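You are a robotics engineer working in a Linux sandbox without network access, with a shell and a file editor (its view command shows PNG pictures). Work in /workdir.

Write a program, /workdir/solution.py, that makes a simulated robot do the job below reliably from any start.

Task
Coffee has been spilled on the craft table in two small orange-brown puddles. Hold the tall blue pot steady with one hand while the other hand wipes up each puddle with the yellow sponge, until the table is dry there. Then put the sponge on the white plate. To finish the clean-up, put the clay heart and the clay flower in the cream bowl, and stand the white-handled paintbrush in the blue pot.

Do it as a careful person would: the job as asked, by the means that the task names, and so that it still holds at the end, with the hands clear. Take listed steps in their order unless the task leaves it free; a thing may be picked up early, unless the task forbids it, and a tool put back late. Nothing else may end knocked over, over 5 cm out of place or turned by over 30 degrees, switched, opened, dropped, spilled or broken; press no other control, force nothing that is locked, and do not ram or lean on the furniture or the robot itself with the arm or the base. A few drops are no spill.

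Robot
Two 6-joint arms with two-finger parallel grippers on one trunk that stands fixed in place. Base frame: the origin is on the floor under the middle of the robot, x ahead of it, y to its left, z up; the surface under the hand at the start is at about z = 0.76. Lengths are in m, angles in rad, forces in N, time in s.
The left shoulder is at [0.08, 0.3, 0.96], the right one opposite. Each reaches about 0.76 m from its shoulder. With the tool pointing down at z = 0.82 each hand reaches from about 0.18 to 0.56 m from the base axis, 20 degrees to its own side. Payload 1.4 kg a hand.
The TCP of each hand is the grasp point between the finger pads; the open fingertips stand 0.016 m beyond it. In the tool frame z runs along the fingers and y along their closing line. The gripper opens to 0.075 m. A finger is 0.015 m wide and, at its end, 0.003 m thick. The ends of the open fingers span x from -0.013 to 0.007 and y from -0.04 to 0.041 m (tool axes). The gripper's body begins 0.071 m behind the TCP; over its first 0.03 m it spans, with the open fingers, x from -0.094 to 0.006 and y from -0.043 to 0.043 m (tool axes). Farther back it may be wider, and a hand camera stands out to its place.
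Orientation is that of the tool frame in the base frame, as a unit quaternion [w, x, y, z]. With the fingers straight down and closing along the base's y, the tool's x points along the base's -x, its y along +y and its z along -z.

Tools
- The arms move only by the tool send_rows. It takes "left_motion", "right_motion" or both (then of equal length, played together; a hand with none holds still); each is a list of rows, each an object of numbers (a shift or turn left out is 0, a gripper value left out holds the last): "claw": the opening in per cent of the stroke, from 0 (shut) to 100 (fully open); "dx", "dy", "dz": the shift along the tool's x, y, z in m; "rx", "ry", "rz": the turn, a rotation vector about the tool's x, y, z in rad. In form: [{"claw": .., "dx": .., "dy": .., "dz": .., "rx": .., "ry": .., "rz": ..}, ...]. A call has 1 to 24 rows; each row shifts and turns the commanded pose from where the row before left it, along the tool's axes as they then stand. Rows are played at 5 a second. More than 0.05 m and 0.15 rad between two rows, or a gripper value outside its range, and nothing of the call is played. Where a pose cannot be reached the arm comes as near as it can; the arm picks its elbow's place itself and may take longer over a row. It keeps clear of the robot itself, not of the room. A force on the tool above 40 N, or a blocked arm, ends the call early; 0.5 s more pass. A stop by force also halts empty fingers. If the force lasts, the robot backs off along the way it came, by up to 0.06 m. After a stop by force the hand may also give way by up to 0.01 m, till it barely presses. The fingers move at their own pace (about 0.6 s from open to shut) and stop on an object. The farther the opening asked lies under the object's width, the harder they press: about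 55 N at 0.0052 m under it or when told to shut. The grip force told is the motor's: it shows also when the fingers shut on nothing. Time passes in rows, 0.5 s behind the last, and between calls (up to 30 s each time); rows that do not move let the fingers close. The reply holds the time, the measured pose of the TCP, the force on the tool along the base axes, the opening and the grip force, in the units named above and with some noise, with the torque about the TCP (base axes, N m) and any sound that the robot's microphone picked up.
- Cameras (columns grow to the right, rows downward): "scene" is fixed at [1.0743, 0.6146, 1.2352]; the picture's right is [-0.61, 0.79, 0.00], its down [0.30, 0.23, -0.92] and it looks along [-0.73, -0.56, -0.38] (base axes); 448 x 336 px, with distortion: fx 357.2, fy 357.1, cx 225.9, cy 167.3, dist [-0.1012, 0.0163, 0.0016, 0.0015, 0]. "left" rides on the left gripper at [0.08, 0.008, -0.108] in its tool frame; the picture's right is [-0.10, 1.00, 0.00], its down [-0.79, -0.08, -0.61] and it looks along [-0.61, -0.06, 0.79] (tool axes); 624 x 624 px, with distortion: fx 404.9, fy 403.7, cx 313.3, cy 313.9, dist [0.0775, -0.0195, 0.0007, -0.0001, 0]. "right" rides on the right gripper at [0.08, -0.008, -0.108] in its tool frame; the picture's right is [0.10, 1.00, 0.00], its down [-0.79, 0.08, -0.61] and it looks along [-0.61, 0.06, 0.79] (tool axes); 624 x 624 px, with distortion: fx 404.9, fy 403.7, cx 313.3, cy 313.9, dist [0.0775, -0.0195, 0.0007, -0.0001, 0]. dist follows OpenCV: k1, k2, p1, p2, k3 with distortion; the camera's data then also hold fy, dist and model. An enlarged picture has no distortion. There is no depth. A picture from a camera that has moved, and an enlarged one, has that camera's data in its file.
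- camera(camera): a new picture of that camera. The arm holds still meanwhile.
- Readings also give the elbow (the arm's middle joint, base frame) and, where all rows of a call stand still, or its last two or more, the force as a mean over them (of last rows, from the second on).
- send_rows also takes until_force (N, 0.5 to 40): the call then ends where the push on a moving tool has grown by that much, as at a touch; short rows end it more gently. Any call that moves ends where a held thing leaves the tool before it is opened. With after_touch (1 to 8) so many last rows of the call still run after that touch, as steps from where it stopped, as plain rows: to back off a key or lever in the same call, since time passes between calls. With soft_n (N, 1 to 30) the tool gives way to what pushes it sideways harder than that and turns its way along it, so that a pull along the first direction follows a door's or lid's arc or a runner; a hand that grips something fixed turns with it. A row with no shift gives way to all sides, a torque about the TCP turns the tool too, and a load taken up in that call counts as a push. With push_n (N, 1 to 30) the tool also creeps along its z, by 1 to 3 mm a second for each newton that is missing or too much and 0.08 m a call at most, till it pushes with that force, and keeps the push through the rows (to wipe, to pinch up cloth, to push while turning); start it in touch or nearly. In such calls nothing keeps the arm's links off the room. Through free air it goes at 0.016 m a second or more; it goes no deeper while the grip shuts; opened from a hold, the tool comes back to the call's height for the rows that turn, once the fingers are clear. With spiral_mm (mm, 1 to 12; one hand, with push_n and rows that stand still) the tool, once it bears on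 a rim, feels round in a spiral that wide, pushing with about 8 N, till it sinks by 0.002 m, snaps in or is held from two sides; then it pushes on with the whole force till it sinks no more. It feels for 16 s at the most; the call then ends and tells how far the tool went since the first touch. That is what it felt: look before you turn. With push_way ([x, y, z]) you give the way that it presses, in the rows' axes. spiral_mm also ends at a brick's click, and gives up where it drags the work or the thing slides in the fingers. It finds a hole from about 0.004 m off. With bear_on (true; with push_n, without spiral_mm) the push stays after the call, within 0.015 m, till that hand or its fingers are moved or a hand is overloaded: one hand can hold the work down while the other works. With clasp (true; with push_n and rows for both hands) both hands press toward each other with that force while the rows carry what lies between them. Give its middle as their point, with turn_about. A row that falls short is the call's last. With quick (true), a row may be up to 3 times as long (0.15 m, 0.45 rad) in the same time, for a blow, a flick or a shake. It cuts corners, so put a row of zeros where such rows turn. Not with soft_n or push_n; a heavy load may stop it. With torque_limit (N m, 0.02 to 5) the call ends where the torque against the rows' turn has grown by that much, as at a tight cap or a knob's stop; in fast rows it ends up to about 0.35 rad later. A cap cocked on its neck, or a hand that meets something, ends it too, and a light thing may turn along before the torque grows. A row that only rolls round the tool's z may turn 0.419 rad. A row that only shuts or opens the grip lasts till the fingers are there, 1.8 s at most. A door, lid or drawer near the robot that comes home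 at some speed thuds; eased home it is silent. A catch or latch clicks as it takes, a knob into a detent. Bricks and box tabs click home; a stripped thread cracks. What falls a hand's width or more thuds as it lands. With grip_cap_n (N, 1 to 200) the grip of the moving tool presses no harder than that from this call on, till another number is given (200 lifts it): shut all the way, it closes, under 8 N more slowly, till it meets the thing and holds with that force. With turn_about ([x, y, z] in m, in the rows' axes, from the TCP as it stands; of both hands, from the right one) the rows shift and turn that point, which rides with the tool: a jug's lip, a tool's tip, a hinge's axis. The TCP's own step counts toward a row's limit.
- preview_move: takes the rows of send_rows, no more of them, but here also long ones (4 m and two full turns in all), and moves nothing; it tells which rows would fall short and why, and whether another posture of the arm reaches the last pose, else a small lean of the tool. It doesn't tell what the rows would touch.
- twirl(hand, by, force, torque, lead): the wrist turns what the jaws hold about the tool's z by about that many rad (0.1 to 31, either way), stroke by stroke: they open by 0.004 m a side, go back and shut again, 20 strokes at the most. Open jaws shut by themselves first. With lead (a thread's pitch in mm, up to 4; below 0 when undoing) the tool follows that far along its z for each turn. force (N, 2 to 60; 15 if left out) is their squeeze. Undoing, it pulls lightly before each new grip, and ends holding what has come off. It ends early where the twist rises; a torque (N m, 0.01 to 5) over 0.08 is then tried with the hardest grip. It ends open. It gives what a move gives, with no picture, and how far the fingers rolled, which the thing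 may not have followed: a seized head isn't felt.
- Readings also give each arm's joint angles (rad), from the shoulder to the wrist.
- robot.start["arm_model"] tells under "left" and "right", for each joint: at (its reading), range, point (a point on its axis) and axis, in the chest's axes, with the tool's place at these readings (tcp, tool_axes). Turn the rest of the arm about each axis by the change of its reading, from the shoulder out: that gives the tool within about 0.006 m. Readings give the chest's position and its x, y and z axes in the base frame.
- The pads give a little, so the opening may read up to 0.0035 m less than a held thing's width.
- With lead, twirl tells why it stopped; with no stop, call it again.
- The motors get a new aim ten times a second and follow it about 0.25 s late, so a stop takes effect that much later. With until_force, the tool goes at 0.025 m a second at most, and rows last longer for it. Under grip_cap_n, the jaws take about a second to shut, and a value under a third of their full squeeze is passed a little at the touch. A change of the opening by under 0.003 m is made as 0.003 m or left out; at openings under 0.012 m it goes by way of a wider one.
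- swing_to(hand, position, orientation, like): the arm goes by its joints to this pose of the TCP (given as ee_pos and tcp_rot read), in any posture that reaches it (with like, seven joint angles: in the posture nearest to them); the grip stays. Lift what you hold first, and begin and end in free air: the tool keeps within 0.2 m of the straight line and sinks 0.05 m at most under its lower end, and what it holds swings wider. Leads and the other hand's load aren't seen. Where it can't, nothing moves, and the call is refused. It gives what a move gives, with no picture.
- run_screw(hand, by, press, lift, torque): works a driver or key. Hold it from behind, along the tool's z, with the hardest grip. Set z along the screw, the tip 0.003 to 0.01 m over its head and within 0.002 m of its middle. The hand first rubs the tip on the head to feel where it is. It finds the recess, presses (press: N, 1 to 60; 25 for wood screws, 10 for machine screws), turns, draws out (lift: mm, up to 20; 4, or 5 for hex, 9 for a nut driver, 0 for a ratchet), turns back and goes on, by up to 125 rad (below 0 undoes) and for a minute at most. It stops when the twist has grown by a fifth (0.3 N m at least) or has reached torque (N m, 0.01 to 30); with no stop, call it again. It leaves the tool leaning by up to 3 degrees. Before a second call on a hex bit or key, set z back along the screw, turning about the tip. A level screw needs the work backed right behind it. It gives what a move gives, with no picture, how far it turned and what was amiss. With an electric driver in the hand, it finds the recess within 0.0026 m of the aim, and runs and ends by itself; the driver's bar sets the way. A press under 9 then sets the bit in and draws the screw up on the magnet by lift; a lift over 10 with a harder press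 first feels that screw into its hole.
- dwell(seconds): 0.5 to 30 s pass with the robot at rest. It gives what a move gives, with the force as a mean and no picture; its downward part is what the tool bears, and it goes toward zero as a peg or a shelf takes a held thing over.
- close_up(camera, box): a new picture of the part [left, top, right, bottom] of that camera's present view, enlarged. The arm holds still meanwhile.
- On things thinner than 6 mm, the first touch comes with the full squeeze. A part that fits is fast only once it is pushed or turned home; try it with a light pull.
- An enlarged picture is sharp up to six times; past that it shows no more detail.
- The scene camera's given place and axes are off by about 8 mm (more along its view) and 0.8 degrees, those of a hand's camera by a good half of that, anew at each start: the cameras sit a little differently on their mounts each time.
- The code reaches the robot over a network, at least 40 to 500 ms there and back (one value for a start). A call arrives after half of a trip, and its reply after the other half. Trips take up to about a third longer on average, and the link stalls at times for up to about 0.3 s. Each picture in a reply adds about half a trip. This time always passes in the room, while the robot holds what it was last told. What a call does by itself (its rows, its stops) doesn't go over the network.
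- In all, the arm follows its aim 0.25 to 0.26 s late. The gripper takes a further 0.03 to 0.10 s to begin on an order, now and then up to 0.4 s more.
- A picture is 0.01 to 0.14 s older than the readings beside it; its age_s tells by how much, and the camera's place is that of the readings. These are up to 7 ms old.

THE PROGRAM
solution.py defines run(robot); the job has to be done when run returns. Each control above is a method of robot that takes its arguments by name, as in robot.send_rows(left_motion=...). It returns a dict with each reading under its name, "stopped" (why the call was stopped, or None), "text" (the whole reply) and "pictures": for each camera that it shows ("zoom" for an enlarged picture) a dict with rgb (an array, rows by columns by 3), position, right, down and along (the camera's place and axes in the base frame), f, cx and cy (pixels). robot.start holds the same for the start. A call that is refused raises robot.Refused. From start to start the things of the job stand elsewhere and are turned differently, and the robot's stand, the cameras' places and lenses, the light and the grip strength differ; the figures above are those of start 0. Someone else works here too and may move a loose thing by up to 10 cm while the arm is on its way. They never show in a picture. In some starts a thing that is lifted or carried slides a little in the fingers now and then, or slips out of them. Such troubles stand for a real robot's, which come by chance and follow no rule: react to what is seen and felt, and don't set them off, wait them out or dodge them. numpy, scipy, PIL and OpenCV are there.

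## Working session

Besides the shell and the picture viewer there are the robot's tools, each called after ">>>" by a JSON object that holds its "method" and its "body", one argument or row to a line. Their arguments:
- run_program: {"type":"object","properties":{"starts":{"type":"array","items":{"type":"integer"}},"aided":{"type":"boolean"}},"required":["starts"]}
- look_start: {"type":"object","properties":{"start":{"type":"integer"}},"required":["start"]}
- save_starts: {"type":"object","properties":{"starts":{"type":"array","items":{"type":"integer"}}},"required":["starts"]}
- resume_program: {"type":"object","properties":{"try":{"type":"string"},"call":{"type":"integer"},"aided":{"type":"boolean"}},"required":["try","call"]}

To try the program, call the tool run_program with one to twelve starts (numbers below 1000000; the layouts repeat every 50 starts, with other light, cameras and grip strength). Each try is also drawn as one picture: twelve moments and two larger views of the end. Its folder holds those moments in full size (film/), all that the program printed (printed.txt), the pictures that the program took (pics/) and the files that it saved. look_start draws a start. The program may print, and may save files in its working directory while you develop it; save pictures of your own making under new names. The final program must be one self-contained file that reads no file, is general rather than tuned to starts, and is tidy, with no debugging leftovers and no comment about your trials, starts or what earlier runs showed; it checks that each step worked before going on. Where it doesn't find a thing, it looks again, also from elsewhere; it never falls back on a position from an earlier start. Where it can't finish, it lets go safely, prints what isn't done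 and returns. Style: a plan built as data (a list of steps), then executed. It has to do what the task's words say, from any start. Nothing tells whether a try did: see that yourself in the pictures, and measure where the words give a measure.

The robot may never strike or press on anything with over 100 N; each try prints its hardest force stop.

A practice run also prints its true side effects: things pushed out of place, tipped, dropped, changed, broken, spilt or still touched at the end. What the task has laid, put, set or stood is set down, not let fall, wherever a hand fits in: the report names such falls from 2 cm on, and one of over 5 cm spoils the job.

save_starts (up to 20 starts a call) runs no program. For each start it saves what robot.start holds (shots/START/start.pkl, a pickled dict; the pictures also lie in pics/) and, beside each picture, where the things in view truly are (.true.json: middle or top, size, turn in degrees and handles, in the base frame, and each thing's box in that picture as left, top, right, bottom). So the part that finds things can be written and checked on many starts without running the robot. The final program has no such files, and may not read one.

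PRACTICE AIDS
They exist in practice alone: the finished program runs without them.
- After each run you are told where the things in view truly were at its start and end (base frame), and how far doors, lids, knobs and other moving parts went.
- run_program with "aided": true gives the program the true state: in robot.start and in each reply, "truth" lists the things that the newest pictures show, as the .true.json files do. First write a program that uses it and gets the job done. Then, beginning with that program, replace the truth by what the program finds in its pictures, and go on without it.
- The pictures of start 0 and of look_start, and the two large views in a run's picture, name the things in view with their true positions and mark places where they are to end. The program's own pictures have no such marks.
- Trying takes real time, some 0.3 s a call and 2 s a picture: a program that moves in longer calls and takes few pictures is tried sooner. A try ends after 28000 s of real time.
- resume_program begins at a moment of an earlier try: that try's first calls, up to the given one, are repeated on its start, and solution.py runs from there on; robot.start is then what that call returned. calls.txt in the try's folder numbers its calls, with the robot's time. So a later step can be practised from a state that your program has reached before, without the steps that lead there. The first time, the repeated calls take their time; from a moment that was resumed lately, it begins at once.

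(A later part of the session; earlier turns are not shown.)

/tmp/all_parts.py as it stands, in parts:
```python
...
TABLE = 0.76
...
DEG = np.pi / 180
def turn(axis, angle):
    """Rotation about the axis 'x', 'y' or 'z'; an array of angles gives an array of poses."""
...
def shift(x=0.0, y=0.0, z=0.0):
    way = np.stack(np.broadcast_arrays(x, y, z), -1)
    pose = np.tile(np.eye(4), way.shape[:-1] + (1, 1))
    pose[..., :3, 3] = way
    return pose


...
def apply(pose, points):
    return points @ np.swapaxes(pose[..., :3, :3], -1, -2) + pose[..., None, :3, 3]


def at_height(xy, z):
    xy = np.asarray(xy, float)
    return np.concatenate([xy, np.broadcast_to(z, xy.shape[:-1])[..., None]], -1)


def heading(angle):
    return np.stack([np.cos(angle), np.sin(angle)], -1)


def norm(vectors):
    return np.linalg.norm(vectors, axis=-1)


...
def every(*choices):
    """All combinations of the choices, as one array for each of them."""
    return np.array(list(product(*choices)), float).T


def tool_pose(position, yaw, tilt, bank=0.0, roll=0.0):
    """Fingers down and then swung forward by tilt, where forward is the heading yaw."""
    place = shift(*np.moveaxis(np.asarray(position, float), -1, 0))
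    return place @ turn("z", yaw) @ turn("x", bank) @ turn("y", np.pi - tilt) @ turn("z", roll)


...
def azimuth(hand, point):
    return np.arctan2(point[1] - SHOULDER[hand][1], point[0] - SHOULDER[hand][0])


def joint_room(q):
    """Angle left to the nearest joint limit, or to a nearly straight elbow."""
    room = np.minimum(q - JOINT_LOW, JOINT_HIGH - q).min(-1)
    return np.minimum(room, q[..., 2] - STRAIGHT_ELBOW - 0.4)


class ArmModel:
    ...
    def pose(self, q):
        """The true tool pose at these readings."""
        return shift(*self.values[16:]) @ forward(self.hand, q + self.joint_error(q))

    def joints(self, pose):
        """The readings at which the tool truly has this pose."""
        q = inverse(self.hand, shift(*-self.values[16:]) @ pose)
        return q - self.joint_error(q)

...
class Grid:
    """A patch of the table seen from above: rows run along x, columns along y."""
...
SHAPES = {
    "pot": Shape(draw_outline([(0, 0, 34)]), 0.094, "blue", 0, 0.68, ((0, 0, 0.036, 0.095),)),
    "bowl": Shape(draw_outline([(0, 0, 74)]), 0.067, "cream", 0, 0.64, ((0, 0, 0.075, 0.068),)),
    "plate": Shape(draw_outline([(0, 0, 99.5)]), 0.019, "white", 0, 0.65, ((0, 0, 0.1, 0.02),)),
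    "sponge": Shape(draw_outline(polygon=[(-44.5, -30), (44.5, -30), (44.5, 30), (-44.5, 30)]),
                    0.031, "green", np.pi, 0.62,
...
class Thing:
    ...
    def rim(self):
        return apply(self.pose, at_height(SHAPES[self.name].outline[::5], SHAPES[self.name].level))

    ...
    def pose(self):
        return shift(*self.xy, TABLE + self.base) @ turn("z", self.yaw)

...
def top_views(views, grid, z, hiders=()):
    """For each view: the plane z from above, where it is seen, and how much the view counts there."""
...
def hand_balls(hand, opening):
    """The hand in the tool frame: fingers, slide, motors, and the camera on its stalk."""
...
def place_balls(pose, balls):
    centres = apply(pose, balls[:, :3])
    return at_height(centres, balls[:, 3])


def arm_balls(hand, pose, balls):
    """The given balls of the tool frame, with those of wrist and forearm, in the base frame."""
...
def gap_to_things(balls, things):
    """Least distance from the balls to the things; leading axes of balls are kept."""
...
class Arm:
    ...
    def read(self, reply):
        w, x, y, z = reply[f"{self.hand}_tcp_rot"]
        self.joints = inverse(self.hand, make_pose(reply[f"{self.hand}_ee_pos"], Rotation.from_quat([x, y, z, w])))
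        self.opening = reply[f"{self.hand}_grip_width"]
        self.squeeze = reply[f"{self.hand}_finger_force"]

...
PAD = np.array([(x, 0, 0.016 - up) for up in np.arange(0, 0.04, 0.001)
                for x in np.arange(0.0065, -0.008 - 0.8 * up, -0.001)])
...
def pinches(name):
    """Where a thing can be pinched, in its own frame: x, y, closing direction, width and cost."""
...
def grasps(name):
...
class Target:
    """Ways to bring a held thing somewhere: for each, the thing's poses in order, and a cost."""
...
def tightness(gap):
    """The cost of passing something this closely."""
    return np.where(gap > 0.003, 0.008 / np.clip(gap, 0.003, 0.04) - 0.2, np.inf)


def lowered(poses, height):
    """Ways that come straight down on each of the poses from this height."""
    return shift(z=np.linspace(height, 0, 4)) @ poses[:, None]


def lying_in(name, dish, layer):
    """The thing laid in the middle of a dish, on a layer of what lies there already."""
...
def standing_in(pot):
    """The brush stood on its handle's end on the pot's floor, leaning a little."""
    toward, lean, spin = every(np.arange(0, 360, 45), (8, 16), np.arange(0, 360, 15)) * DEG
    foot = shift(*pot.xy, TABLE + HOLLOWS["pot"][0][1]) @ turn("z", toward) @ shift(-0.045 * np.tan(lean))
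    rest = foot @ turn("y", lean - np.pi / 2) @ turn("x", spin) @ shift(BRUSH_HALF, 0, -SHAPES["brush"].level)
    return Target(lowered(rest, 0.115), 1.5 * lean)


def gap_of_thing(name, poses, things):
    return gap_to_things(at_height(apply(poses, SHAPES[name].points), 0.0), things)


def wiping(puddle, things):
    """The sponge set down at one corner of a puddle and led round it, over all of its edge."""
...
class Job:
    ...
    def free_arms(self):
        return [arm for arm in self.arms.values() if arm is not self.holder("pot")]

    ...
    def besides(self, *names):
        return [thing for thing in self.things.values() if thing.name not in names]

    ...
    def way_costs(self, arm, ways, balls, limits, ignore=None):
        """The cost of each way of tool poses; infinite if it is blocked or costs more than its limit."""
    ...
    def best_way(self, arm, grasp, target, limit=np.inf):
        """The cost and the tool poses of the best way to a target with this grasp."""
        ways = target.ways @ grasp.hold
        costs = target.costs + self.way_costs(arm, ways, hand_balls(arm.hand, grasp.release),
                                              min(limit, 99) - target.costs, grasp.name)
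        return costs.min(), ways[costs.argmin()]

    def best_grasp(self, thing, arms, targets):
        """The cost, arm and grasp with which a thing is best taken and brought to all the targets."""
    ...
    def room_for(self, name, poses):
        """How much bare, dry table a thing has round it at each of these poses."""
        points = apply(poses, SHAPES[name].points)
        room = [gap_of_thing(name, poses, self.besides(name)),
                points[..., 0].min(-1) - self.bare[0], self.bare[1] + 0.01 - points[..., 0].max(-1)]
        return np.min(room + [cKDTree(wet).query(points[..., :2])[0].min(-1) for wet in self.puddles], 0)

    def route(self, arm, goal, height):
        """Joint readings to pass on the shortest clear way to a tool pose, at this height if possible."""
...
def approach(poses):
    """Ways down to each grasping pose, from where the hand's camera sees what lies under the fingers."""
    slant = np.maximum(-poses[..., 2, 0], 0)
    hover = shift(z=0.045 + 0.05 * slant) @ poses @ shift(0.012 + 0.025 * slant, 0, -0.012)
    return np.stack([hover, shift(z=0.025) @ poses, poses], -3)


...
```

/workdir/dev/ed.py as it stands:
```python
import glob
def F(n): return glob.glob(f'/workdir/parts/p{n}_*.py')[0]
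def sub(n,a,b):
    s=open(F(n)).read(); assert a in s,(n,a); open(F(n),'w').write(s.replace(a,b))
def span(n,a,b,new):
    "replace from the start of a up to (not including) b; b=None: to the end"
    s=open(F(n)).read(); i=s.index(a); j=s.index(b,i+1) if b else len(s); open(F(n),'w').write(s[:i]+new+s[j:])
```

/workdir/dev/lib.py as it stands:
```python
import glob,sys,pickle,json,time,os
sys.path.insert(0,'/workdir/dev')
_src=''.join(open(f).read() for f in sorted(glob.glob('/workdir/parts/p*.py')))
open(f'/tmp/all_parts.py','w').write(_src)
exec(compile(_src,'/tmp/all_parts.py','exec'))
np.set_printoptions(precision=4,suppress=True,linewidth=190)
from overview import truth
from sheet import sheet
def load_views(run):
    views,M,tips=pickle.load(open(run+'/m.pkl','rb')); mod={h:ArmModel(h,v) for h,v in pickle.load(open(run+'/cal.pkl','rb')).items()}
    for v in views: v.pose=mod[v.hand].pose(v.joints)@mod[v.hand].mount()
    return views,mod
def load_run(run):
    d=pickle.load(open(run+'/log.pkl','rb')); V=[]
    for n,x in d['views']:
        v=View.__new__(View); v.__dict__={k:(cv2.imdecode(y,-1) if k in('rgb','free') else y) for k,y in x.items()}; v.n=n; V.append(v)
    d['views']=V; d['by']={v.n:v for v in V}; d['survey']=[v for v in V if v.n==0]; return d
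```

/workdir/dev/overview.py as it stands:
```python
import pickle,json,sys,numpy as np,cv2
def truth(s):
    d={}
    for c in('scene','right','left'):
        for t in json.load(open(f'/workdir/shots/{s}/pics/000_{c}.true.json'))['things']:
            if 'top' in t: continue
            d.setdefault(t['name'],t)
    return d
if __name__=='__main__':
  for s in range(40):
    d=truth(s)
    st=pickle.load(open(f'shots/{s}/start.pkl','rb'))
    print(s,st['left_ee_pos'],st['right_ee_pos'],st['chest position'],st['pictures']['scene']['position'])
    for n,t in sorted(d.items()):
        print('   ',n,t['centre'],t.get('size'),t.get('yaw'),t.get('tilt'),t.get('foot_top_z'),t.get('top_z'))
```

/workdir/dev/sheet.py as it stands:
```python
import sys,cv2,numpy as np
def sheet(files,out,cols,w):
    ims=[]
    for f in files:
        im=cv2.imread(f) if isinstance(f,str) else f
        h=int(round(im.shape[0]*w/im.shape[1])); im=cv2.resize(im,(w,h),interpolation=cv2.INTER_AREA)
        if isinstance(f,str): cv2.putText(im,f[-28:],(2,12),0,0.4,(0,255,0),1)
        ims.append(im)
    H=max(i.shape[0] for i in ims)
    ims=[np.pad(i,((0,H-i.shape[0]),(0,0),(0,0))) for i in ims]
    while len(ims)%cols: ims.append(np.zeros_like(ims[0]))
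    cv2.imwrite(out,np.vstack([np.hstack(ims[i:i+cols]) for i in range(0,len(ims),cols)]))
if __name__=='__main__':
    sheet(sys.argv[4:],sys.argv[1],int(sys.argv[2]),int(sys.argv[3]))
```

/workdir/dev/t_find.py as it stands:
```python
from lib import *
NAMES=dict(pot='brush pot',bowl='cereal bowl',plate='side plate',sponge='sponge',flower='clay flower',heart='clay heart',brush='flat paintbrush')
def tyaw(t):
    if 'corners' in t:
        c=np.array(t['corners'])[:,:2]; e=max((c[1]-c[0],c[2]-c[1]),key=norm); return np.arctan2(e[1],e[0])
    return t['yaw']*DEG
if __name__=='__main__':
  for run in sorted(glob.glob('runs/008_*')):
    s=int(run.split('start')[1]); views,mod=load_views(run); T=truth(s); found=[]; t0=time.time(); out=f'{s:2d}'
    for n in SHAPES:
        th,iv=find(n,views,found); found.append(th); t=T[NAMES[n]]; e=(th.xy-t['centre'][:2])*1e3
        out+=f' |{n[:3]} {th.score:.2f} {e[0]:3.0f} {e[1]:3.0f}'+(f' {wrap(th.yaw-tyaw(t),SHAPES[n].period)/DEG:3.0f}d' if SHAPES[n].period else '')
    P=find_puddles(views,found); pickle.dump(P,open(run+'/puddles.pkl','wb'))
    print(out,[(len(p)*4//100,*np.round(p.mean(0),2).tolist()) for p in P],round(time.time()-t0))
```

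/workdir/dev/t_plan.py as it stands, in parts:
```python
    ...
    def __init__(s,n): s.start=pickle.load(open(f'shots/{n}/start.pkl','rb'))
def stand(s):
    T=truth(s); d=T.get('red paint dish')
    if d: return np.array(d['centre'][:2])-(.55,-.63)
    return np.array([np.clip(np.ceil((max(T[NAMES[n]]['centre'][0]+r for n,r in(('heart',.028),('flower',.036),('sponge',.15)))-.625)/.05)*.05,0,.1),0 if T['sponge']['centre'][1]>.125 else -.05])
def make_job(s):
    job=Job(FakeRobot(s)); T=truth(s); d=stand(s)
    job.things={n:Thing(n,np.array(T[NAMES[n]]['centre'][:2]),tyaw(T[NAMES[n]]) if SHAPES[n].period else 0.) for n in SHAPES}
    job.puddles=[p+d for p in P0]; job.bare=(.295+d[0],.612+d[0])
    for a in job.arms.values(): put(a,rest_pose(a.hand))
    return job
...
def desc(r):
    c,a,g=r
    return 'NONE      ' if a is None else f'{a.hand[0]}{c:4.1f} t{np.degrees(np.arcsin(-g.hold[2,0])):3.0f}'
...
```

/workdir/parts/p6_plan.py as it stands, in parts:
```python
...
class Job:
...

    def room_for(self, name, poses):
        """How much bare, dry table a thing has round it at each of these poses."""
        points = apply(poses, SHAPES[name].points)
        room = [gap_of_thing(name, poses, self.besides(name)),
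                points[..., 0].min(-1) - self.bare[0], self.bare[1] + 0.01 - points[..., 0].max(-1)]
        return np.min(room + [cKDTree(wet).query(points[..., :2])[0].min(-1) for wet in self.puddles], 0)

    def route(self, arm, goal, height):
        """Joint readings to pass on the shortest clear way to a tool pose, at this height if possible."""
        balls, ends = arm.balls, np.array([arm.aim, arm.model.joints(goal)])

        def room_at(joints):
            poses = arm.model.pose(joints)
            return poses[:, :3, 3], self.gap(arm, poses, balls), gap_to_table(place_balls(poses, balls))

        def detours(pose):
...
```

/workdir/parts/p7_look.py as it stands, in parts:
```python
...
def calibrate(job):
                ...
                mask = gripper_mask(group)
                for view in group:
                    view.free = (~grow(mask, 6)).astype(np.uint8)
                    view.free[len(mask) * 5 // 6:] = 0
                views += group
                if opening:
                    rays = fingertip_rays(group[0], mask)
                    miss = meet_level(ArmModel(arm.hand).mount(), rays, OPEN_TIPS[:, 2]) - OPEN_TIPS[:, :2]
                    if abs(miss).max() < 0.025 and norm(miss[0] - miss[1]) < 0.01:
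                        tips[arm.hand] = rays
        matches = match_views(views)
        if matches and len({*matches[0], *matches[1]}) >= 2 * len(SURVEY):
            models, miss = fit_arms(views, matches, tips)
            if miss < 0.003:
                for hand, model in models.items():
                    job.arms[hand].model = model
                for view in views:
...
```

```bash
cd /workdir && (python3 dev/t_plan.py $(seq 0 19) > /tmp/a.txt & python3 dev/t_plan.py $(seq 20 39) > /tmp/b.txt; wait; cat /tmp/a.txt /tmp/b.txt)
```

```text
 0 |spo l 0.8 t 35  0.3s |pot r 0.0 t 10  0.1s |hea r 4.1 t 20  0.8s |flo r 2.4 t 30  0.6s |bru r 0.7 t 20  0.1s
 1 |spo l 1.0 t 40  0.2s |pot r 0.0 t 10  0.0s |hea r 5.0 t 30  0.5s |flo r 2.5 t 25  0.4s |bru r 0.7 t 25  0.0s
 2 |spo l 0.8 t 35  0.3s |pot r 0.0 t 15  0.0s |hea r 4.0 t 25  0.8s |flo r 3.7 t 20  0.0s |bru r 0.5 t -5  0.0s
 3 |spo l 1.5 t 30  0.4s |pot r 0.1 t 25  0.0s |hea r 5.0 t 20  0.1s |flo r 3.6 t 40  0.4s |bru r 0.8 t 30  0.1s
 4 |spo l 1.0 t 40  0.3s |pot r 0.0 t 15  0.0s |hea r 5.4 t 40  0.2s |flo r 2.9 t 30  0.5s |bru NONE        0.0s[r 0.9 t 40]
 5 |spo l 1.0 t 40  0.2s |pot r 0.0 t 10  0.0s |hea r 4.9 t 30  0.3s |flo r 3.0 t 35  0.3s |bru NONE        0.1s[r 0.3 t -5]
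 6 |spo l 1.6 t 45  0.1s |pot r 0.0 t 10  0.0s |hea r 4.2 t 40  0.2s |flo r 3.4 t 35  0.1s |bru r 0.7 t 25  0.1s
 7 |spo l 1.4 t 40  0.2s |pot r 0.0 t 10  0.0s |hea r 3.2 t 30  1.7s |flo r 3.5 t 45  0.1s |bru r 1.1 t  0  0.1s
 8 |spo l 1.3 t 45  0.2s |pot r 0.1 t 20  0.0s |hea r 3.6 t 40  0.3s |flo r 3.4 t 40  0.1s |bru r 2.2 t 10  0.1s
 9 |spo l 0.9 t 40  0.3s |pot r 0.0 t 15  0.0s |hea r 3.7 t 35  0.9s |flo r 2.5 t 30  0.4s |bru r 0.5 t  0  0.0s
10 |spo l 0.9 t 40  0.3s |pot r 0.0 t 15  0.0s |hea r 5.1 t 30  0.5s |flo r 2.8 t 35  0.3s |bru r 0.5 t  0  0.0s
11 |spo l 0.9 t 35  0.4s |pot r 0.0 t 10  0.1s |hea r 3.2 t 25  8.5s |flo r 2.5 t 25  0.5s |bru r 0.7 t 25  0.1s
12 |spo l 1.3 t 40  0.3s |pot r 0.0 t 10  0.0s |hea r 3.4 t 30  1.9s |flo r 2.6 t 40  0.5s |bru r 0.6 t  5  0.0s
13 |spo l 1.9 t 45  0.2s |pot r 0.1 t 20  0.0s |hea r 4.7 t 40  0.1s |flo r 5.7 t 45  0.0s |bru r 1.0 t 35  0.0s
14 |spo l 0.8 t 30  0.4s |pot r 0.0 t 10  0.1s |hea r 3.3 t 35  2.1s |flo r 2.6 t 25  0.6s |bru r 0.5 t  0  0.0s
15 |spo l 2.3 t 45  0.2s |pot r 0.0 t 15  0.1s |hea r 4.2 t 40  0.3s |flo r 3.2 t 45  0.2s |bru r 0.9 t  0  0.0s
16 |spo l 1.2 t 45  0.2s |pot r 0.2 t 30  0.0s |hea r 4.7 t 35  0.3s |flo NONE        0.0s[NONE      ] |bru r 0.5 t  0  0.0s
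17 |spo l 1.1 t 40  0.3s |pot r 0.0 t 10  0.1s |hea r 4.1 t 40  0.5s |flo r 2.5 t 25  0.4s |bru r 0.5 t  0  0.0s
18 |spo l 3.7 t 35  0.4s |pot r 0.1 t 20  0.0s |hea r 3.5 t 35  1.3s |flo NONE        0.0s[l 2.7 t 45] |bru r 0.5 t  0  0.0s
19 |spo l 1.0 t 40  0.3s |pot r 0.0 t 10  0.1s |hea r 4.6 t 30  0.4s |flo r 2.9 t 35  0.5s |bru NONE        0.0s[r 1.2 t -5]
20 |spo l 0.9 t 35  0.4s |pot r 0.0 t 10  0.1s |hea r 4.0 t 25  0.9s |flo r 2.2 t 15  1.2s |bru NONE        0.0s[r 0.8 t 40]
21 |spo l 0.8 t 35  0.2s |pot r 0.1 t 20  0.0s |hea r 4.5 t 40  0.2s |flo NONE        0.0s[NONE      ] |bru r 1.4 t 15  0.2s
22 |spo l 1.6 t 45  0.1s |pot r 0.1 t 20  0.0s |hea r 4.6 t 45  0.1s |flo NONE        0.0s[NONE      ] |bru r 0.5 t  0  0.0s
23 |spo l 1.8 t 40  0.3s |pot r 0.0 t 10  0.0s |hea r 4.1 t 35  0.6s |flo r 2.7 t 35  0.4s |bru r 0.7 t 30  0.1s
24 |spo l 1.6 t 45  0.1s |pot r 0.0 t 10  0.0s |hea r 4.2 t 40  0.2s |flo r 2.3 t 30  0.3s |bru r 2.0 t 15  0.1s
25 |spo l 0.8 t 35  0.3s |pot r 0.0 t 15  0.0s |hea r 4.1 t 40  0.4s |flo r 3.7 t 30  0.2s |bru r 0.8 t 25  0.1s
26 |spo l 1.0 t 30  0.3s |pot r 0.0 t 10  0.0s |hea r 3.8 t 20  0.8s |flo r 2.6 t 25  0.4s |bru r 0.8 t -5  0.0s
27 |spo l 1.0 t 40  0.2s |pot r 0.0 t 10  0.0s |hea r 4.1 t 35  0.3s |flo r 2.6 t 25  0.2s |bru r 0.9 t 40  0.0s
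28 |spo l 1.0 t 40  0.2s |pot r 0.1 t 15  0.0s |hea r 4.2 t 30  0.2s |flo NONE        0.0s[NONE      ] |bru r 0.7 t  5  0.0s
29 |spo l 1.8 t 45  0.2s |pot r 0.0 t 10  0.0s |hea r 4.3 t 40  0.2s |flo r 2.6 t 40  0.1s |bru r 1.8 t 15  0.1s
30 |spo l 1.1 t 40  0.2s |pot r 0.1 t 20  0.0s |hea r 3.2 t 30  1.7s |flo NONE        0.0s[NONE      ] |bru r 0.5 t  0  0.0s
31 |spo NONE        0.1s[l 0.1 t  0] |pot r 0.1 t 25  0.0s |hea r 4.6 t 45  0.2s |flo r 5.0 t 35  0.1s |bru r 0.9 t 30  0.1s
32 |spo l 0.9 t 35  0.4s |pot r 0.0 t 15  0.0s |hea r 5.1 t 20  0.3s |flo r 3.3 t 30  0.2s |bru r 0.5 t  0  0.0s
33 |spo l 1.8 t 45  0.2s |pot r 0.2 t 30  0.0s |hea r 4.6 t 45  0.1s |flo r 4.0 t 45  0.0s |bru r 0.5 t  0  0.0s
34 |spo l 0.8 t 30  0.5s |pot r 0.0 t 10  0.0s |hea r 4.6 t 20  0.4s |flo r 2.7 t 30  0.7s |bru r 0.9 t-20  0.0s
35 |spo l 1.3 t 40  0.3s |pot r 0.0 t 15  0.0s |hea r 4.1 t 35  0.6s |flo r 3.2 t 45  0.1s |bru r 0.7 t 30  0.1s
36 |spo l 0.9 t 40  0.3s |pot r 0.0 t 10  0.1s |hea r 3.5 t 25  1.1s |flo r 2.8 t 30  0.3s |bru r 2.2 t 10  0.1s
37 |spo NONE        0.2s[l 0.0 t 10] |pot r 0.1 t 20  0.0s |hea r 4.3 t 35  0.4s |flo r 3.1 t 40  0.2s |bru r 2.0 t 15  0.1s
38 |spo l 1.4 t 45  0.2s |pot r 0.1 t 30  0.0s |hea r 4.6 t 40  0.2s |flo r 4.1 t 40  0.1s |bru NONE        0.0s[r 1.0 t 30]
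39 |spo l 1.2 t 40  0.2s |pot r 0.0 t 15  0.0s |hea r 3.4 t 35  2.8s |flo r 3.7 t 35  0.2s |bru r 0.5 t  0  0.0s
```

```bash
cd /workdir/dev && python3 - <<'E'
from ed import *
sub(7,"abs(miss).max() < 0.025 and norm(miss[0] - miss[1]) < 0.01","abs(miss).max() < 0.035 and norm(miss[0] - miss[1]) < 0.025")
span(6,"    def room_for(","    def route(",'''    def lying_costs(self, name, poses, arms, targets):
        """For each pose in which a thing might be left on the table: the cost of going on from there."""
        points = apply(poses, SHAPES[name].points)
        room = [gap_of_thing(name, poses, self.besides(name)),
                points[..., 0].min(-1) - self.bare[0] - 0.01, self.bare[1] + 0.02 - points[..., 0].max(-1)]
        room = np.min(room + [cKDTree(wet).query(points[..., :2])[0].min(-1) for wet in self.puddles], 0)
        free, costs = room > 0.01, np.full(len(poses), np.inf)
        for arm, grasp in product(arms, grasps(name)[::3] if free.any() else []):
            first = self.way_costs(arm, approach(poses[free] @ grasp.hold), hand_balls(arm.hand, grasp.opening),
                                   costs[free] - grasp.cost, name)
            if np.isfinite(first).any():
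                onward = sum(self.best_way(arm, grasp, target)[0] for target in targets)
                costs[free] = np.minimum(costs[free], grasp.cost + 2 * first + onward)
        return costs + tightness(room - 0.007)

    def parking(self, name, arms, targets):
        """The thing laid on bare table, where it can be taken anew and brought to the targets."""
        x, y, yaw = every(np.linspace(*self.bare, 7)[1:-1], np.arange(-0.42, 0.43, 0.06), np.arange(0, 360, 30) * DEG)
        poses = shift(x, y, TABLE) @ turn("z", yaw)
        return Target(lowered(poses, 0.05), self.lying_costs(name, poses, arms, targets))

    def best_push(self, thing, arms, targets):
        """The cost, arm and tool poses for sliding a thing with shut fingers to where it can be grasped."""
        toward, length = every(np.arange(0, 360, 20) * DEG, (0.03, 0.05, 0.075, 0.1, 0.13))
        slides = shift(*(np.linspace(0, length, 5).T * heading(toward).T[..., None]))
        costs = 10 * length + self.lying_costs(thing.name, slides[:, -1] @ thing.pose, arms, targets)
        costs += tightness(gap_of_thing(thing.name, slides[:, 1:] @ thing.pose, self.besides(thing.name)).min(1))
        yaw, tilt, slack = every(np.arange(-90, 91, 15) * DEG, np.arange(0, 46, 5) * DEG, (0.014, 0.022, 0.03))
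        best = (np.inf, None, None)
        for arm, k in product(self.free_arms(), np.flatnonzero(np.isfinite(costs))):
            along, across = ((thing.rim[:, :2] - thing.xy) @ turn("z", toward[k])[:2, :2]).T
            behind = thing.xy + (along[abs(across) < 0.015].min() - slack)[:, None] * heading(toward[k])
            start = tool_pose(at_height(behind, 0.0), azimuth(arm.hand, thing.xy) + yaw, tilt)
            start[:, 2, 3] = TABLE + 0.004 - apply(start, PAD)[..., 2].min(1)
            ways = np.concatenate([approach(start), slides[k, 1:] @ start[:, None]], 1)
            balls = hand_balls(arm.hand, 0.0)
            total = costs[k] + 40 * slack + tightness(gap_to_things(place_balls(start, balls), [thing]))
            total += self.way_costs(arm, ways, balls, min(best[0], 99) - total, thing.name)
            best = min(best, (total.min(), arm, ways[total.argmin()]), key=lambda option: option[0])
        return best

''')
E
cat > t_room.py <<'E'
from t_plan import *
for s,n in [(4,'brush'),(5,'brush'),(19,'brush'),(20,'brush'),(38,'brush'),(16,'flower'),(18,'flower'),(21,'flower'),(22,'flower'),(28,'flower'),(30,'flower'),(13,'flower'),(31,'sponge'),(37,'sponge')]:
    job=make_job(s); A=list(job.arms.values()); th=job.things
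    order=['sponge','heart','flower','brush']
    for m in order[:order.index(n)]: del th[m]; job.puddles=[]
    tg=dict(sponge=lambda:[wiping(p,job.besides('sponge')) for p in job.puddles[::-1]]+[lying_in('sponge',th['plate'],0)],flower=lambda:[lying_in('flower',th['bowl'],.012)],brush=lambda:[standing_in(th['pot'])])[n]()
    arms=A[:1] if n=='sponge' else A
    t0=time.time(); P=job.parking(n,arms,tg); t1=time.time(); r=job.best_grasp(th[n],A,[P]); t2=time.time()
    out=f'{s} {n} at {th[n].xy} {th[n].yaw/DEG:.0f} pot {th["pot"].xy} bare {np.round(job.bare,2)} park n={np.isfinite(P.costs).sum()} {t1-t0:.1f}s {desc(r)} {t2-t1:.1f}s'
    if r[1]:
        w=job.best_way(r[1],r[2],P)[1][-1]@np.linalg.inv(r[2].hold); out+=f' -> {w[:2,3]} {np.degrees(np.arctan2(w[1,0],w[0,0])):.0f}'
    c,a,w=job.best_push(th[n],arms,tg)
    out+=f' | push {c:.1f} {time.time()-t2:.1f}s'+(f' {a.hand} {w[-1][:2,3]-w[2][:2,3]} z-axis {w[2][:3,2].round(2)}' if a else '')
    print(out,flush=True)
E
cd .. && python3 dev/t_room.py
```

```text
4 brush at [ 0.563 -0.124] 88 pot [ 0.472 -0.16 ] bare [0.34 0.66] park n=153 1.0s r 1.6 t 40 0.0s -> [0.4507 0.06  ] 60 | push 4.9 0.9s right [-0.0174  0.0985] z-axis [ 0.15  0.31 -0.94]
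5 brush at [ 0.499 -0.297] 153 pot [ 0.468 -0.198] bare [0.34 0.66] park n=206 1.1s r 1.1 t  0 0.0s -> [ 0.4507 -0.42  ] 60 | push 2.4 1.7s right [-0.023  -0.0193] z-axis [ 0.28  0.5  -0.82]
19 brush at [ 0.487 -0.268] 180 pot [ 0.464 -0.201] bare [0.34 0.66] park n=197 1.1s r 2.2 t -5 0.0s -> [ 0.3978 -0.42  ] 90 | push 4.5 1.9s right [-0.023  -0.0193] z-axis [ 0. -0. -1.]
20 brush at [ 0.352 -0.145] 76 pot [ 0.438 -0.105] bare [0.3  0.61] park n=253 1.2s r 1.5 t 40 0.0s -> [0.4007 0.06  ] 60 | push 2.8 1.1s right [0.013  0.0739] z-axis [ 0.29 -0.31 -0.91]
38 brush at [ 0.603 -0.299] 1 pot [ 0.563 -0.092] bare [0.4  0.71] park n=158 0.8s r 1.7 t 30 0.0s -> [ 0.4478 -0.36  ] -90 | push 3.1 0.6s right [-0.0705  0.0257] z-axis [ 0.5  -0.5  -0.71]
16 flower at [ 0.681 -0.13 ] 180 pot [ 0.586 -0.099] bare [0.4  0.71] park n=243 4.3s NONE       0.0s | push inf 0.8s
18 flower at [ 0.625 -0.015] 69 pot [ 0.507 -0.073] bare [0.34 0.66] park n=205 5.2s l 5.4 t 45 0.0s -> [0.4507 0.06  ] 60 | push 6.8 1.0s right [-0.0087  0.0492] z-axis [ 0.39  0.59 -0.71]
21 flower at [ 0.618 -0.034] -88 pot [ 0.511 -0.091] bare [0.34 0.66] park n=241 6.3s NONE       0.0s | push 6.8 1.5s right [-0.0375  0.065 ] z-axis [ 0.4   0.58 -0.71]
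22 flower at [ 0.678 -0.139] -139 pot [ 0.55  -0.171] bare [0.4  0.71] park n=195 3.0s NONE       0.0s | push 9.8 0.6s right [-0.0087  0.0492] z-axis [ 0.61  0.35 -0.71]
28 flower at [ 0.631 -0.18 ] 180 pot [ 0.534 -0.178] bare [0.34 0.66] park n=293 5.4s NONE       0.0s | push 10.9 1.4s right [-0.013   0.0739] z-axis [ 0.45  0.23 -0.87]
30 flower at [ 0.631 -0.18 ] 180 pot [ 0.536 -0.139] bare [0.34 0.66] park n=284 6.5s NONE       0.0s | push 7.8 1.6s right [-0.013  -0.0739] z-axis [ 0.35  0.54 -0.77]
13 flower at [ 0.679 -0.022] -74 pot [ 0.544 -0.135] bare [0.4  0.71] park n=171 5.6s r 5.0 t 45 0.0s -> [ 0.5007 -0.    ] -60 | push inf 1.3s
31 sponge at [0.544 0.201] 83 pot [ 0.518 -0.048] bare [0.4  0.71] park n=0 0.8s NONE       0.0s | push inf 0.7s
37 sponge at [0.502 0.195] 39 pot [ 0.508 -0.053] bare [0.34 0.66] park n=0 0.9s NONE       0.0s | push inf 0.5s
```

```bash
cd /workdir && python3 - <<'E'
import sys; sys.path.insert(0,'dev')
from lib import *
ims=[]
for s in (16,22,28):
    views,mod=load_views(f'runs/008_start{s}')
    g=Grid((0.28,-0.65),(0.86,0.55),0.001); tot=np.zeros(g.shape+(4,))
    for flat,seen,w in top_views(views,g,TABLE+.005):
        w=w**3; tot+=np.dstack([flat,seen])*w[...,None]
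    im=(tot[...,:3]/np.maximum(tot[...,3:],1e-6)).astype(np.uint8)[::-1,::-1,::-1]
    ims.append(cv2.resize(im,None,fx=.75,fy=.75))
for s in (31,37):
    a=[cv2.resize(cv2.imread(f'shots/{s}/pics/000_{c}.png'),(450,435)) for c in('left','right')]
    ims.append(np.hstack(a))
ims.append(np.hstack([cv2.resize(cv2.imread(f'shots/{s}/pics/000_scene.png')[120:336,120:380],(450,435)) for s in(31,37)]))
ims=[i[:435,:900] for i in ims]
cv2.imwrite('/tmp/a.png',np.hstack([np.vstack(ims[:3]),np.vstack(ims[3:])]))
E
```

```text
(no output)
```

View /tmp/a.png

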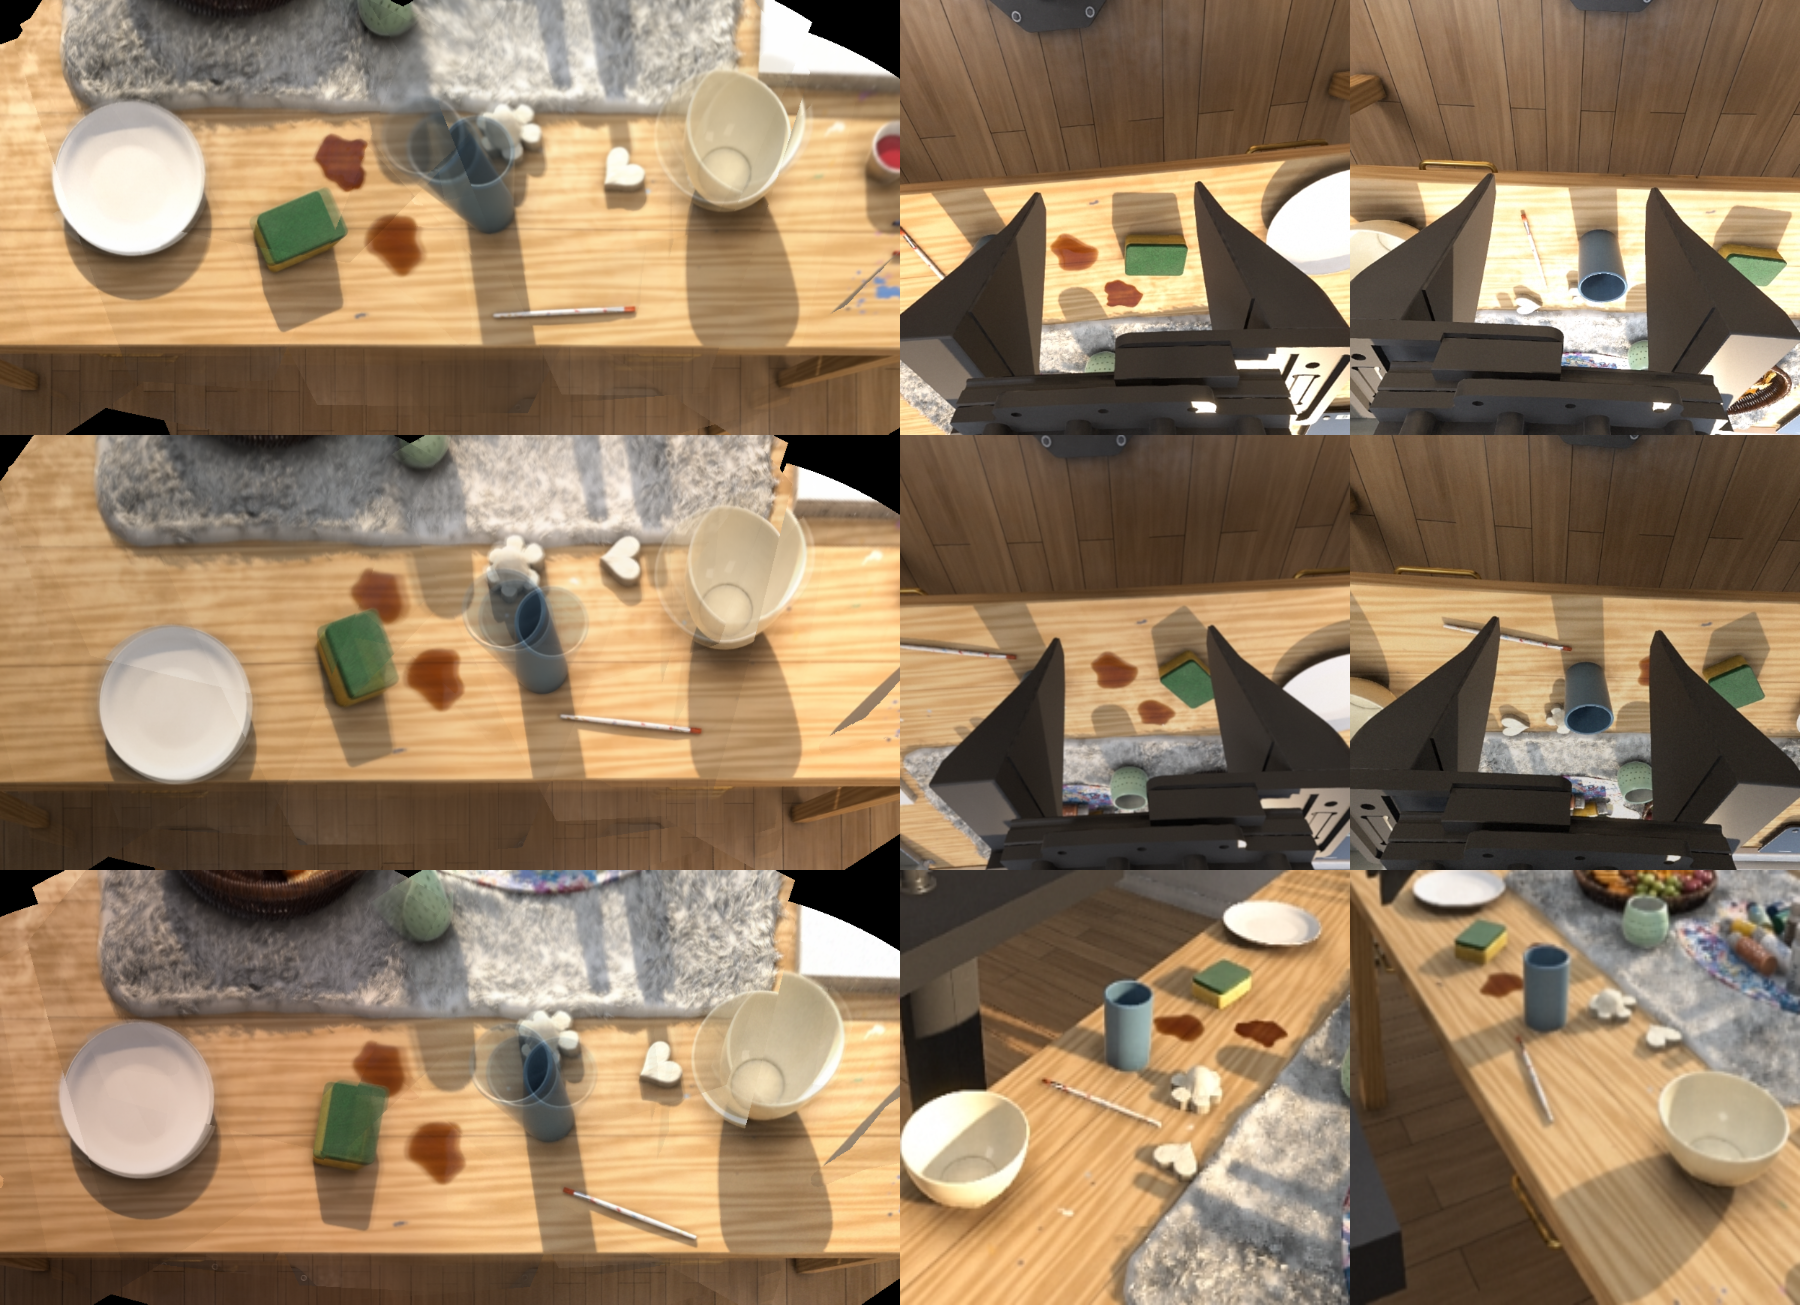

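```bash
cd /workdir/dev && python3 - <<'E'
from ed import *
sub(6,"""        yaw, tilt, slack = every(np.arange(-90, 91, 15) * DEG, np.arange(0, 46, 5) * DEG, (0.014, 0.022, 0.03))
""","""        yaw, tilt, roll, slack = every(np.arange(-90, 91, 15) * DEG, np.arange(0, 61, 7.5) * DEG,
                                       np.arange(-90, 91, 45) * DEG, (0.014, 0.022, 0.032))
""")
sub(6,"azimuth(arm.hand, thing.xy) + yaw, tilt)\n","azimuth(arm.hand, thing.xy) + yaw, tilt, roll=roll)\n")
E
python3 - <<'E'
import re
s=open('/workdir/dev/t_plan.py').read()
s=s.replace("def stand(s):\n","def stand(s):\n    if s in(31,37): return np.array([.1 if s==31 else .05,.05])\n")
open('/workdir/dev/t_plan.py','w').write(s)
E
cd .. && python3 dev/t_room.py | cut -c1-250 | tail -9; python3 dev/t_plan.py 31 37
```

```text
16 flower at [ 0.681 -0.13 ] 180 pot [ 0.586 -0.099] bare [0.4  0.71] park n=243 3.9s NONE       0.0s | push inf 1.5s
18 flower at [ 0.625 -0.015] 69 pot [ 0.507 -0.073] bare [0.34 0.66] park n=205 4.8s l 5.4 t 45 0.0s -> [0.4507 0.06  ] 60 | push 6.8 2.8s right [-0.0087  0.0492] z-axis [ 0.39  0.59 -0.71]
21 flower at [ 0.618 -0.034] -88 pot [ 0.511 -0.091] bare [0.34 0.66] park n=241 6.5s NONE       0.0s | push 6.6 3.6s right [-0.0375  0.065 ] z-axis [ 0.4   0.58 -0.71]
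22 flower at [ 0.678 -0.139] -139 pot [ 0.55  -0.171] bare [0.4  0.71] park n=195 3.1s NONE       0.0s | push 8.0 2.0s right [-0.013   0.0739] z-axis [ 0.59 -0.16 -0.79]
28 flower at [ 0.631 -0.18 ] 180 pot [ 0.534 -0.178] bare [0.34 0.66] park n=293 5.5s NONE       0.0s | push 9.4 2.6s right [-0.013   0.0739] z-axis [ 0.43  0.66 -0.61]
30 flower at [ 0.631 -0.18 ] 180 pot [ 0.536 -0.139] bare [0.34 0.66] park n=284 6.6s NONE       0.0s | push inf 3.1s
13 flower at [ 0.679 -0.022] -74 pot [ 0.544 -0.135] bare [0.4  0.71] park n=171 6.0s r 5.0 t 45 0.0s -> [ 0.5007 -0.    ] -60 | push 8.4 3.6s left [-0.0087 -0.0492] z-axis [ 0.77 -0.17 -0.61]
31 sponge at [0.544 0.201] 83 pot [ 0.518 -0.048] bare [0.4  0.71] park n=123 0.9s l 1.6 t  5 0.0s -> [0.5007 0.24  ] 180 | push 3.4 5.0s left [-0.023  -0.0193] z-axis [ 0.37 -0.33 -0.87]
37 sponge at [0.502 0.195] 39 pot [ 0.508 -0.053] bare [0.34 0.66] park n=111 1.1s l 1.1 t  5 0.0s -> [0.5035 0.24  ] 90 | push 2.5 7.3s left [0.0052 0.0295] z-axis [ 0.13  0.   -0.99]
31 |spo l 2.0 t 40  0.2s |pot r 0.1 t 25  0.1s |hea r 4.6 t 45  0.2s |flo r 5.0 t 35  0.1s |bru r 0.9 t 30  0.1s
37 |spo l 0.8 t 35  0.3s |pot r 0.1 t 20  0.0s |hea r 4.3 t 35  0.4s |flo r 3.1 t 40  0.2s |bru r 2.0 t 15  0.1s
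```

```bash
cd /workdir && cat > /tmp/t.py <<'E'
import sys; sys.path.insert(0,'dev')
from t_plan import *
print(len(pinches('flower')),np.array(pinches('flower'))*(1e3,1e3,1/DEG,1e3,1))
for s in (16,30,28,22,21):
    job=make_job(s); th=job.things; del th['sponge'],th['heart']; job.puddles=[]
    arm=job.arms['right']; G=grasps('flower'); ways=approach(th['flower'].pose@np.array([g.hold for g in G]))
    q=arm.model.joints(ways); room=joint_room(q); balls=hand_balls('right',.075)
    gap=job.gap(arm,ways,balls,'flower'); gp=gap_to_things(arm_balls('right',ways,balls),[th['pot']])
    sc=np.minimum((room.min(1)-.05)/10,gap.min(1)-.003)
    print(s)
    for k in np.argsort(-sc)[:4]:
        z=ways[k,2,:3,2]; print('  az',round(np.degrees(np.arctan2(z[1],z[0]))),'tilt',round(np.degrees(np.arccos(-z[2]))),'room',room[k].round(2),'gap',(gap[k]*1e3).round(),'pot',(gp[k]*1e3).round(),q[k,2].round(2))
E
python3 /tmp/t.py
```

```text
21 [[  0.625  -33.       0.      48.25     1.5306]
 [  0.913  -32.0424   5.      48.11     1.611 ]
 [ -9.6189  22.6742  10.      50.8603   1.2185]
 [ -9.3165  21.315   15.      51.2127   1.0455]
 [ -9.8686  23.0126  20.      51.348    1.0825]
 [-10.3648  23.8546  25.      51.4714   1.2286]
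 [-10.5987  23.903   30.      51.2032   1.6468]
 [ 22.0666 -13.7795  60.      51.4687   2.0458]
 [ 21.4165 -13.2272  65.      52.1371   1.452 ]
 [ 20.8492 -12.8886  70.      52.3507   1.1128]
 [ 21.3741 -12.9597  75.      52.5448   1.148 ]
 [ 22.0832 -12.9703  80.      52.5118   1.6065]
 [ 16.1779  15.9791 120.      56.8862   1.7235]
 [ 14.9013  15.3311 125.      57.2646   1.2061]
 [ 15.3504  15.932  130.      57.4275   1.0979]
 [ 15.0563  16.0563 135.      57.2756   1.521 ]
 [ 14.8502  16.2581 140.      56.6813   2.0038]
 [ -6.3001 -20.6113 150.      64.638    1.8706]
 [ -6.0466 -20.3514 155.      64.7925   1.398 ]
 [ -5.5301 -19.2708 160.      64.8034   1.3971]
 [ -5.5725 -19.2124 165.      64.4561   1.9126]]
16
  az 50 tilt 45 room [0.39 0.23 0.25] gap [14. -4. -7.] pot [14. -4. -7.] [ 0.15  1.19  0.89  0.4   1.08 -0.56]
  az 50 tilt 40 room [ 0.2  -0.02  0.03] gap [14. -3. -7.] pot [14. -3. -7.] [ 0.17  1.28  0.67  0.61  1.14 -0.58]
  az 45 tilt 40 room [0.3  0.1  0.14] gap [10. -6. -8.] pot [10. -6. -8.] [ 0.18  1.23  0.78  0.52  1.19 -0.49]
  az 45 tilt 45 room [0.48 0.32 0.34] gap [10. -7. -9.] pot [10. -7. -9.] [ 0.16  1.15  0.98  0.31  1.14 -0.47]
30
  az 50 tilt 30 room [0.4  0.3  0.33] gap [19.  3. -0.] pot [19.  3. -0.] [ 0.12  1.09  0.97  0.66  1.22 -0.68]
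  az 50 tilt 45 room [0.79 0.71 0.73] gap [22.  3. -0.] pot [22.  3. -0.] [ 0.07  0.95  1.37  0.2   1.03 -0.64]
  az 50 tilt 40 room [0.68 0.59 0.62] gap [21.  3. -0.] pot [21.  3. -0.] [ 0.08  0.98  1.26  0.35  1.09 -0.66]
  az 50 tilt 25 room [0.2  0.08 0.13] gap [18.  3. -0.] pot [18.  3. -0.] [ 0.14  1.18  0.77  0.84  1.28 -0.68]
28
  az 60 tilt 35 room [ 0.11 -0.01  0.04] gap [ 3. -3. -3.] pot [ 3. -3. -3.] [ 0.15  1.25  0.68  0.78  1.1  -0.8 ]
  az 60 tilt 40 room [0.3  0.2  0.24] gap [ 2. -7. -7.] pot [ 2. -7. -7.] [ 0.13  1.17  0.88  0.61  1.03 -0.78]
  az 65 tilt 40 room [0.15 0.07 0.11] gap [ 4. -7. -7.] pot [ 4. -7. -7.] [ 0.12  1.22  0.75  0.73  0.99 -0.88]
  az 70 tilt 45 room [0.11 0.08 0.11] gap [ 6. -7. -7.] pot [ 6. -7. -7.] [ 0.09  1.24  0.75  0.73  0.87 -0.98]
22
  az 26 tilt 45 room [0.76 0.6  0.61] gap [14. -6. -7.] pot [14. -6. -7.] [ 0.22  1.02  1.25  0.08  1.41 -0.16]
  az 31 tilt 40 room [0.58 0.41 0.43] gap [13.  0. -7.] pot [13.  0. -7.] [ 0.22  1.09  1.07  0.29  1.36 -0.25]
  az 26 tilt 40 room [0.61 0.43 0.45] gap [18. -7. -9.] pot [18. -7. -9.] [ 0.23  1.08  1.09  0.27  1.43 -0.17]
  az 26 tilt 35 room [0.42 0.21 0.24] gap [21. -8. -9.] pot [21. -8. -9.] [ 0.24  1.16  0.88  0.48  1.45 -0.18]
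21
  az -13 tilt 35 room [ 0.17 -0.    0.05] gap [ 5. -1. -1.] pot [ 5. -1. -1.] [0.54 1.25 0.69 0.72 1.98 0.67]
  az -28 tilt 45 room [ 0.05 -0.01  0.04] gap [11. -3. -3.] pot [11. -3. -3.] [0.61 1.28 0.68 0.74 2.26 0.94]
  az -23 tilt 40 room [ 0.09 -0.02  0.03] gap [ 8. -4. -4.] pot [ 8. -4. -4.] [0.58 1.27 0.67 0.75 2.14 0.85]
  az -13 tilt 40 room [0.36 0.23 0.26] gap [ 3. -4. -4.] pot [ 3. -4. -4.] [0.56 1.16 0.9  0.53 2.05 0.65]
```

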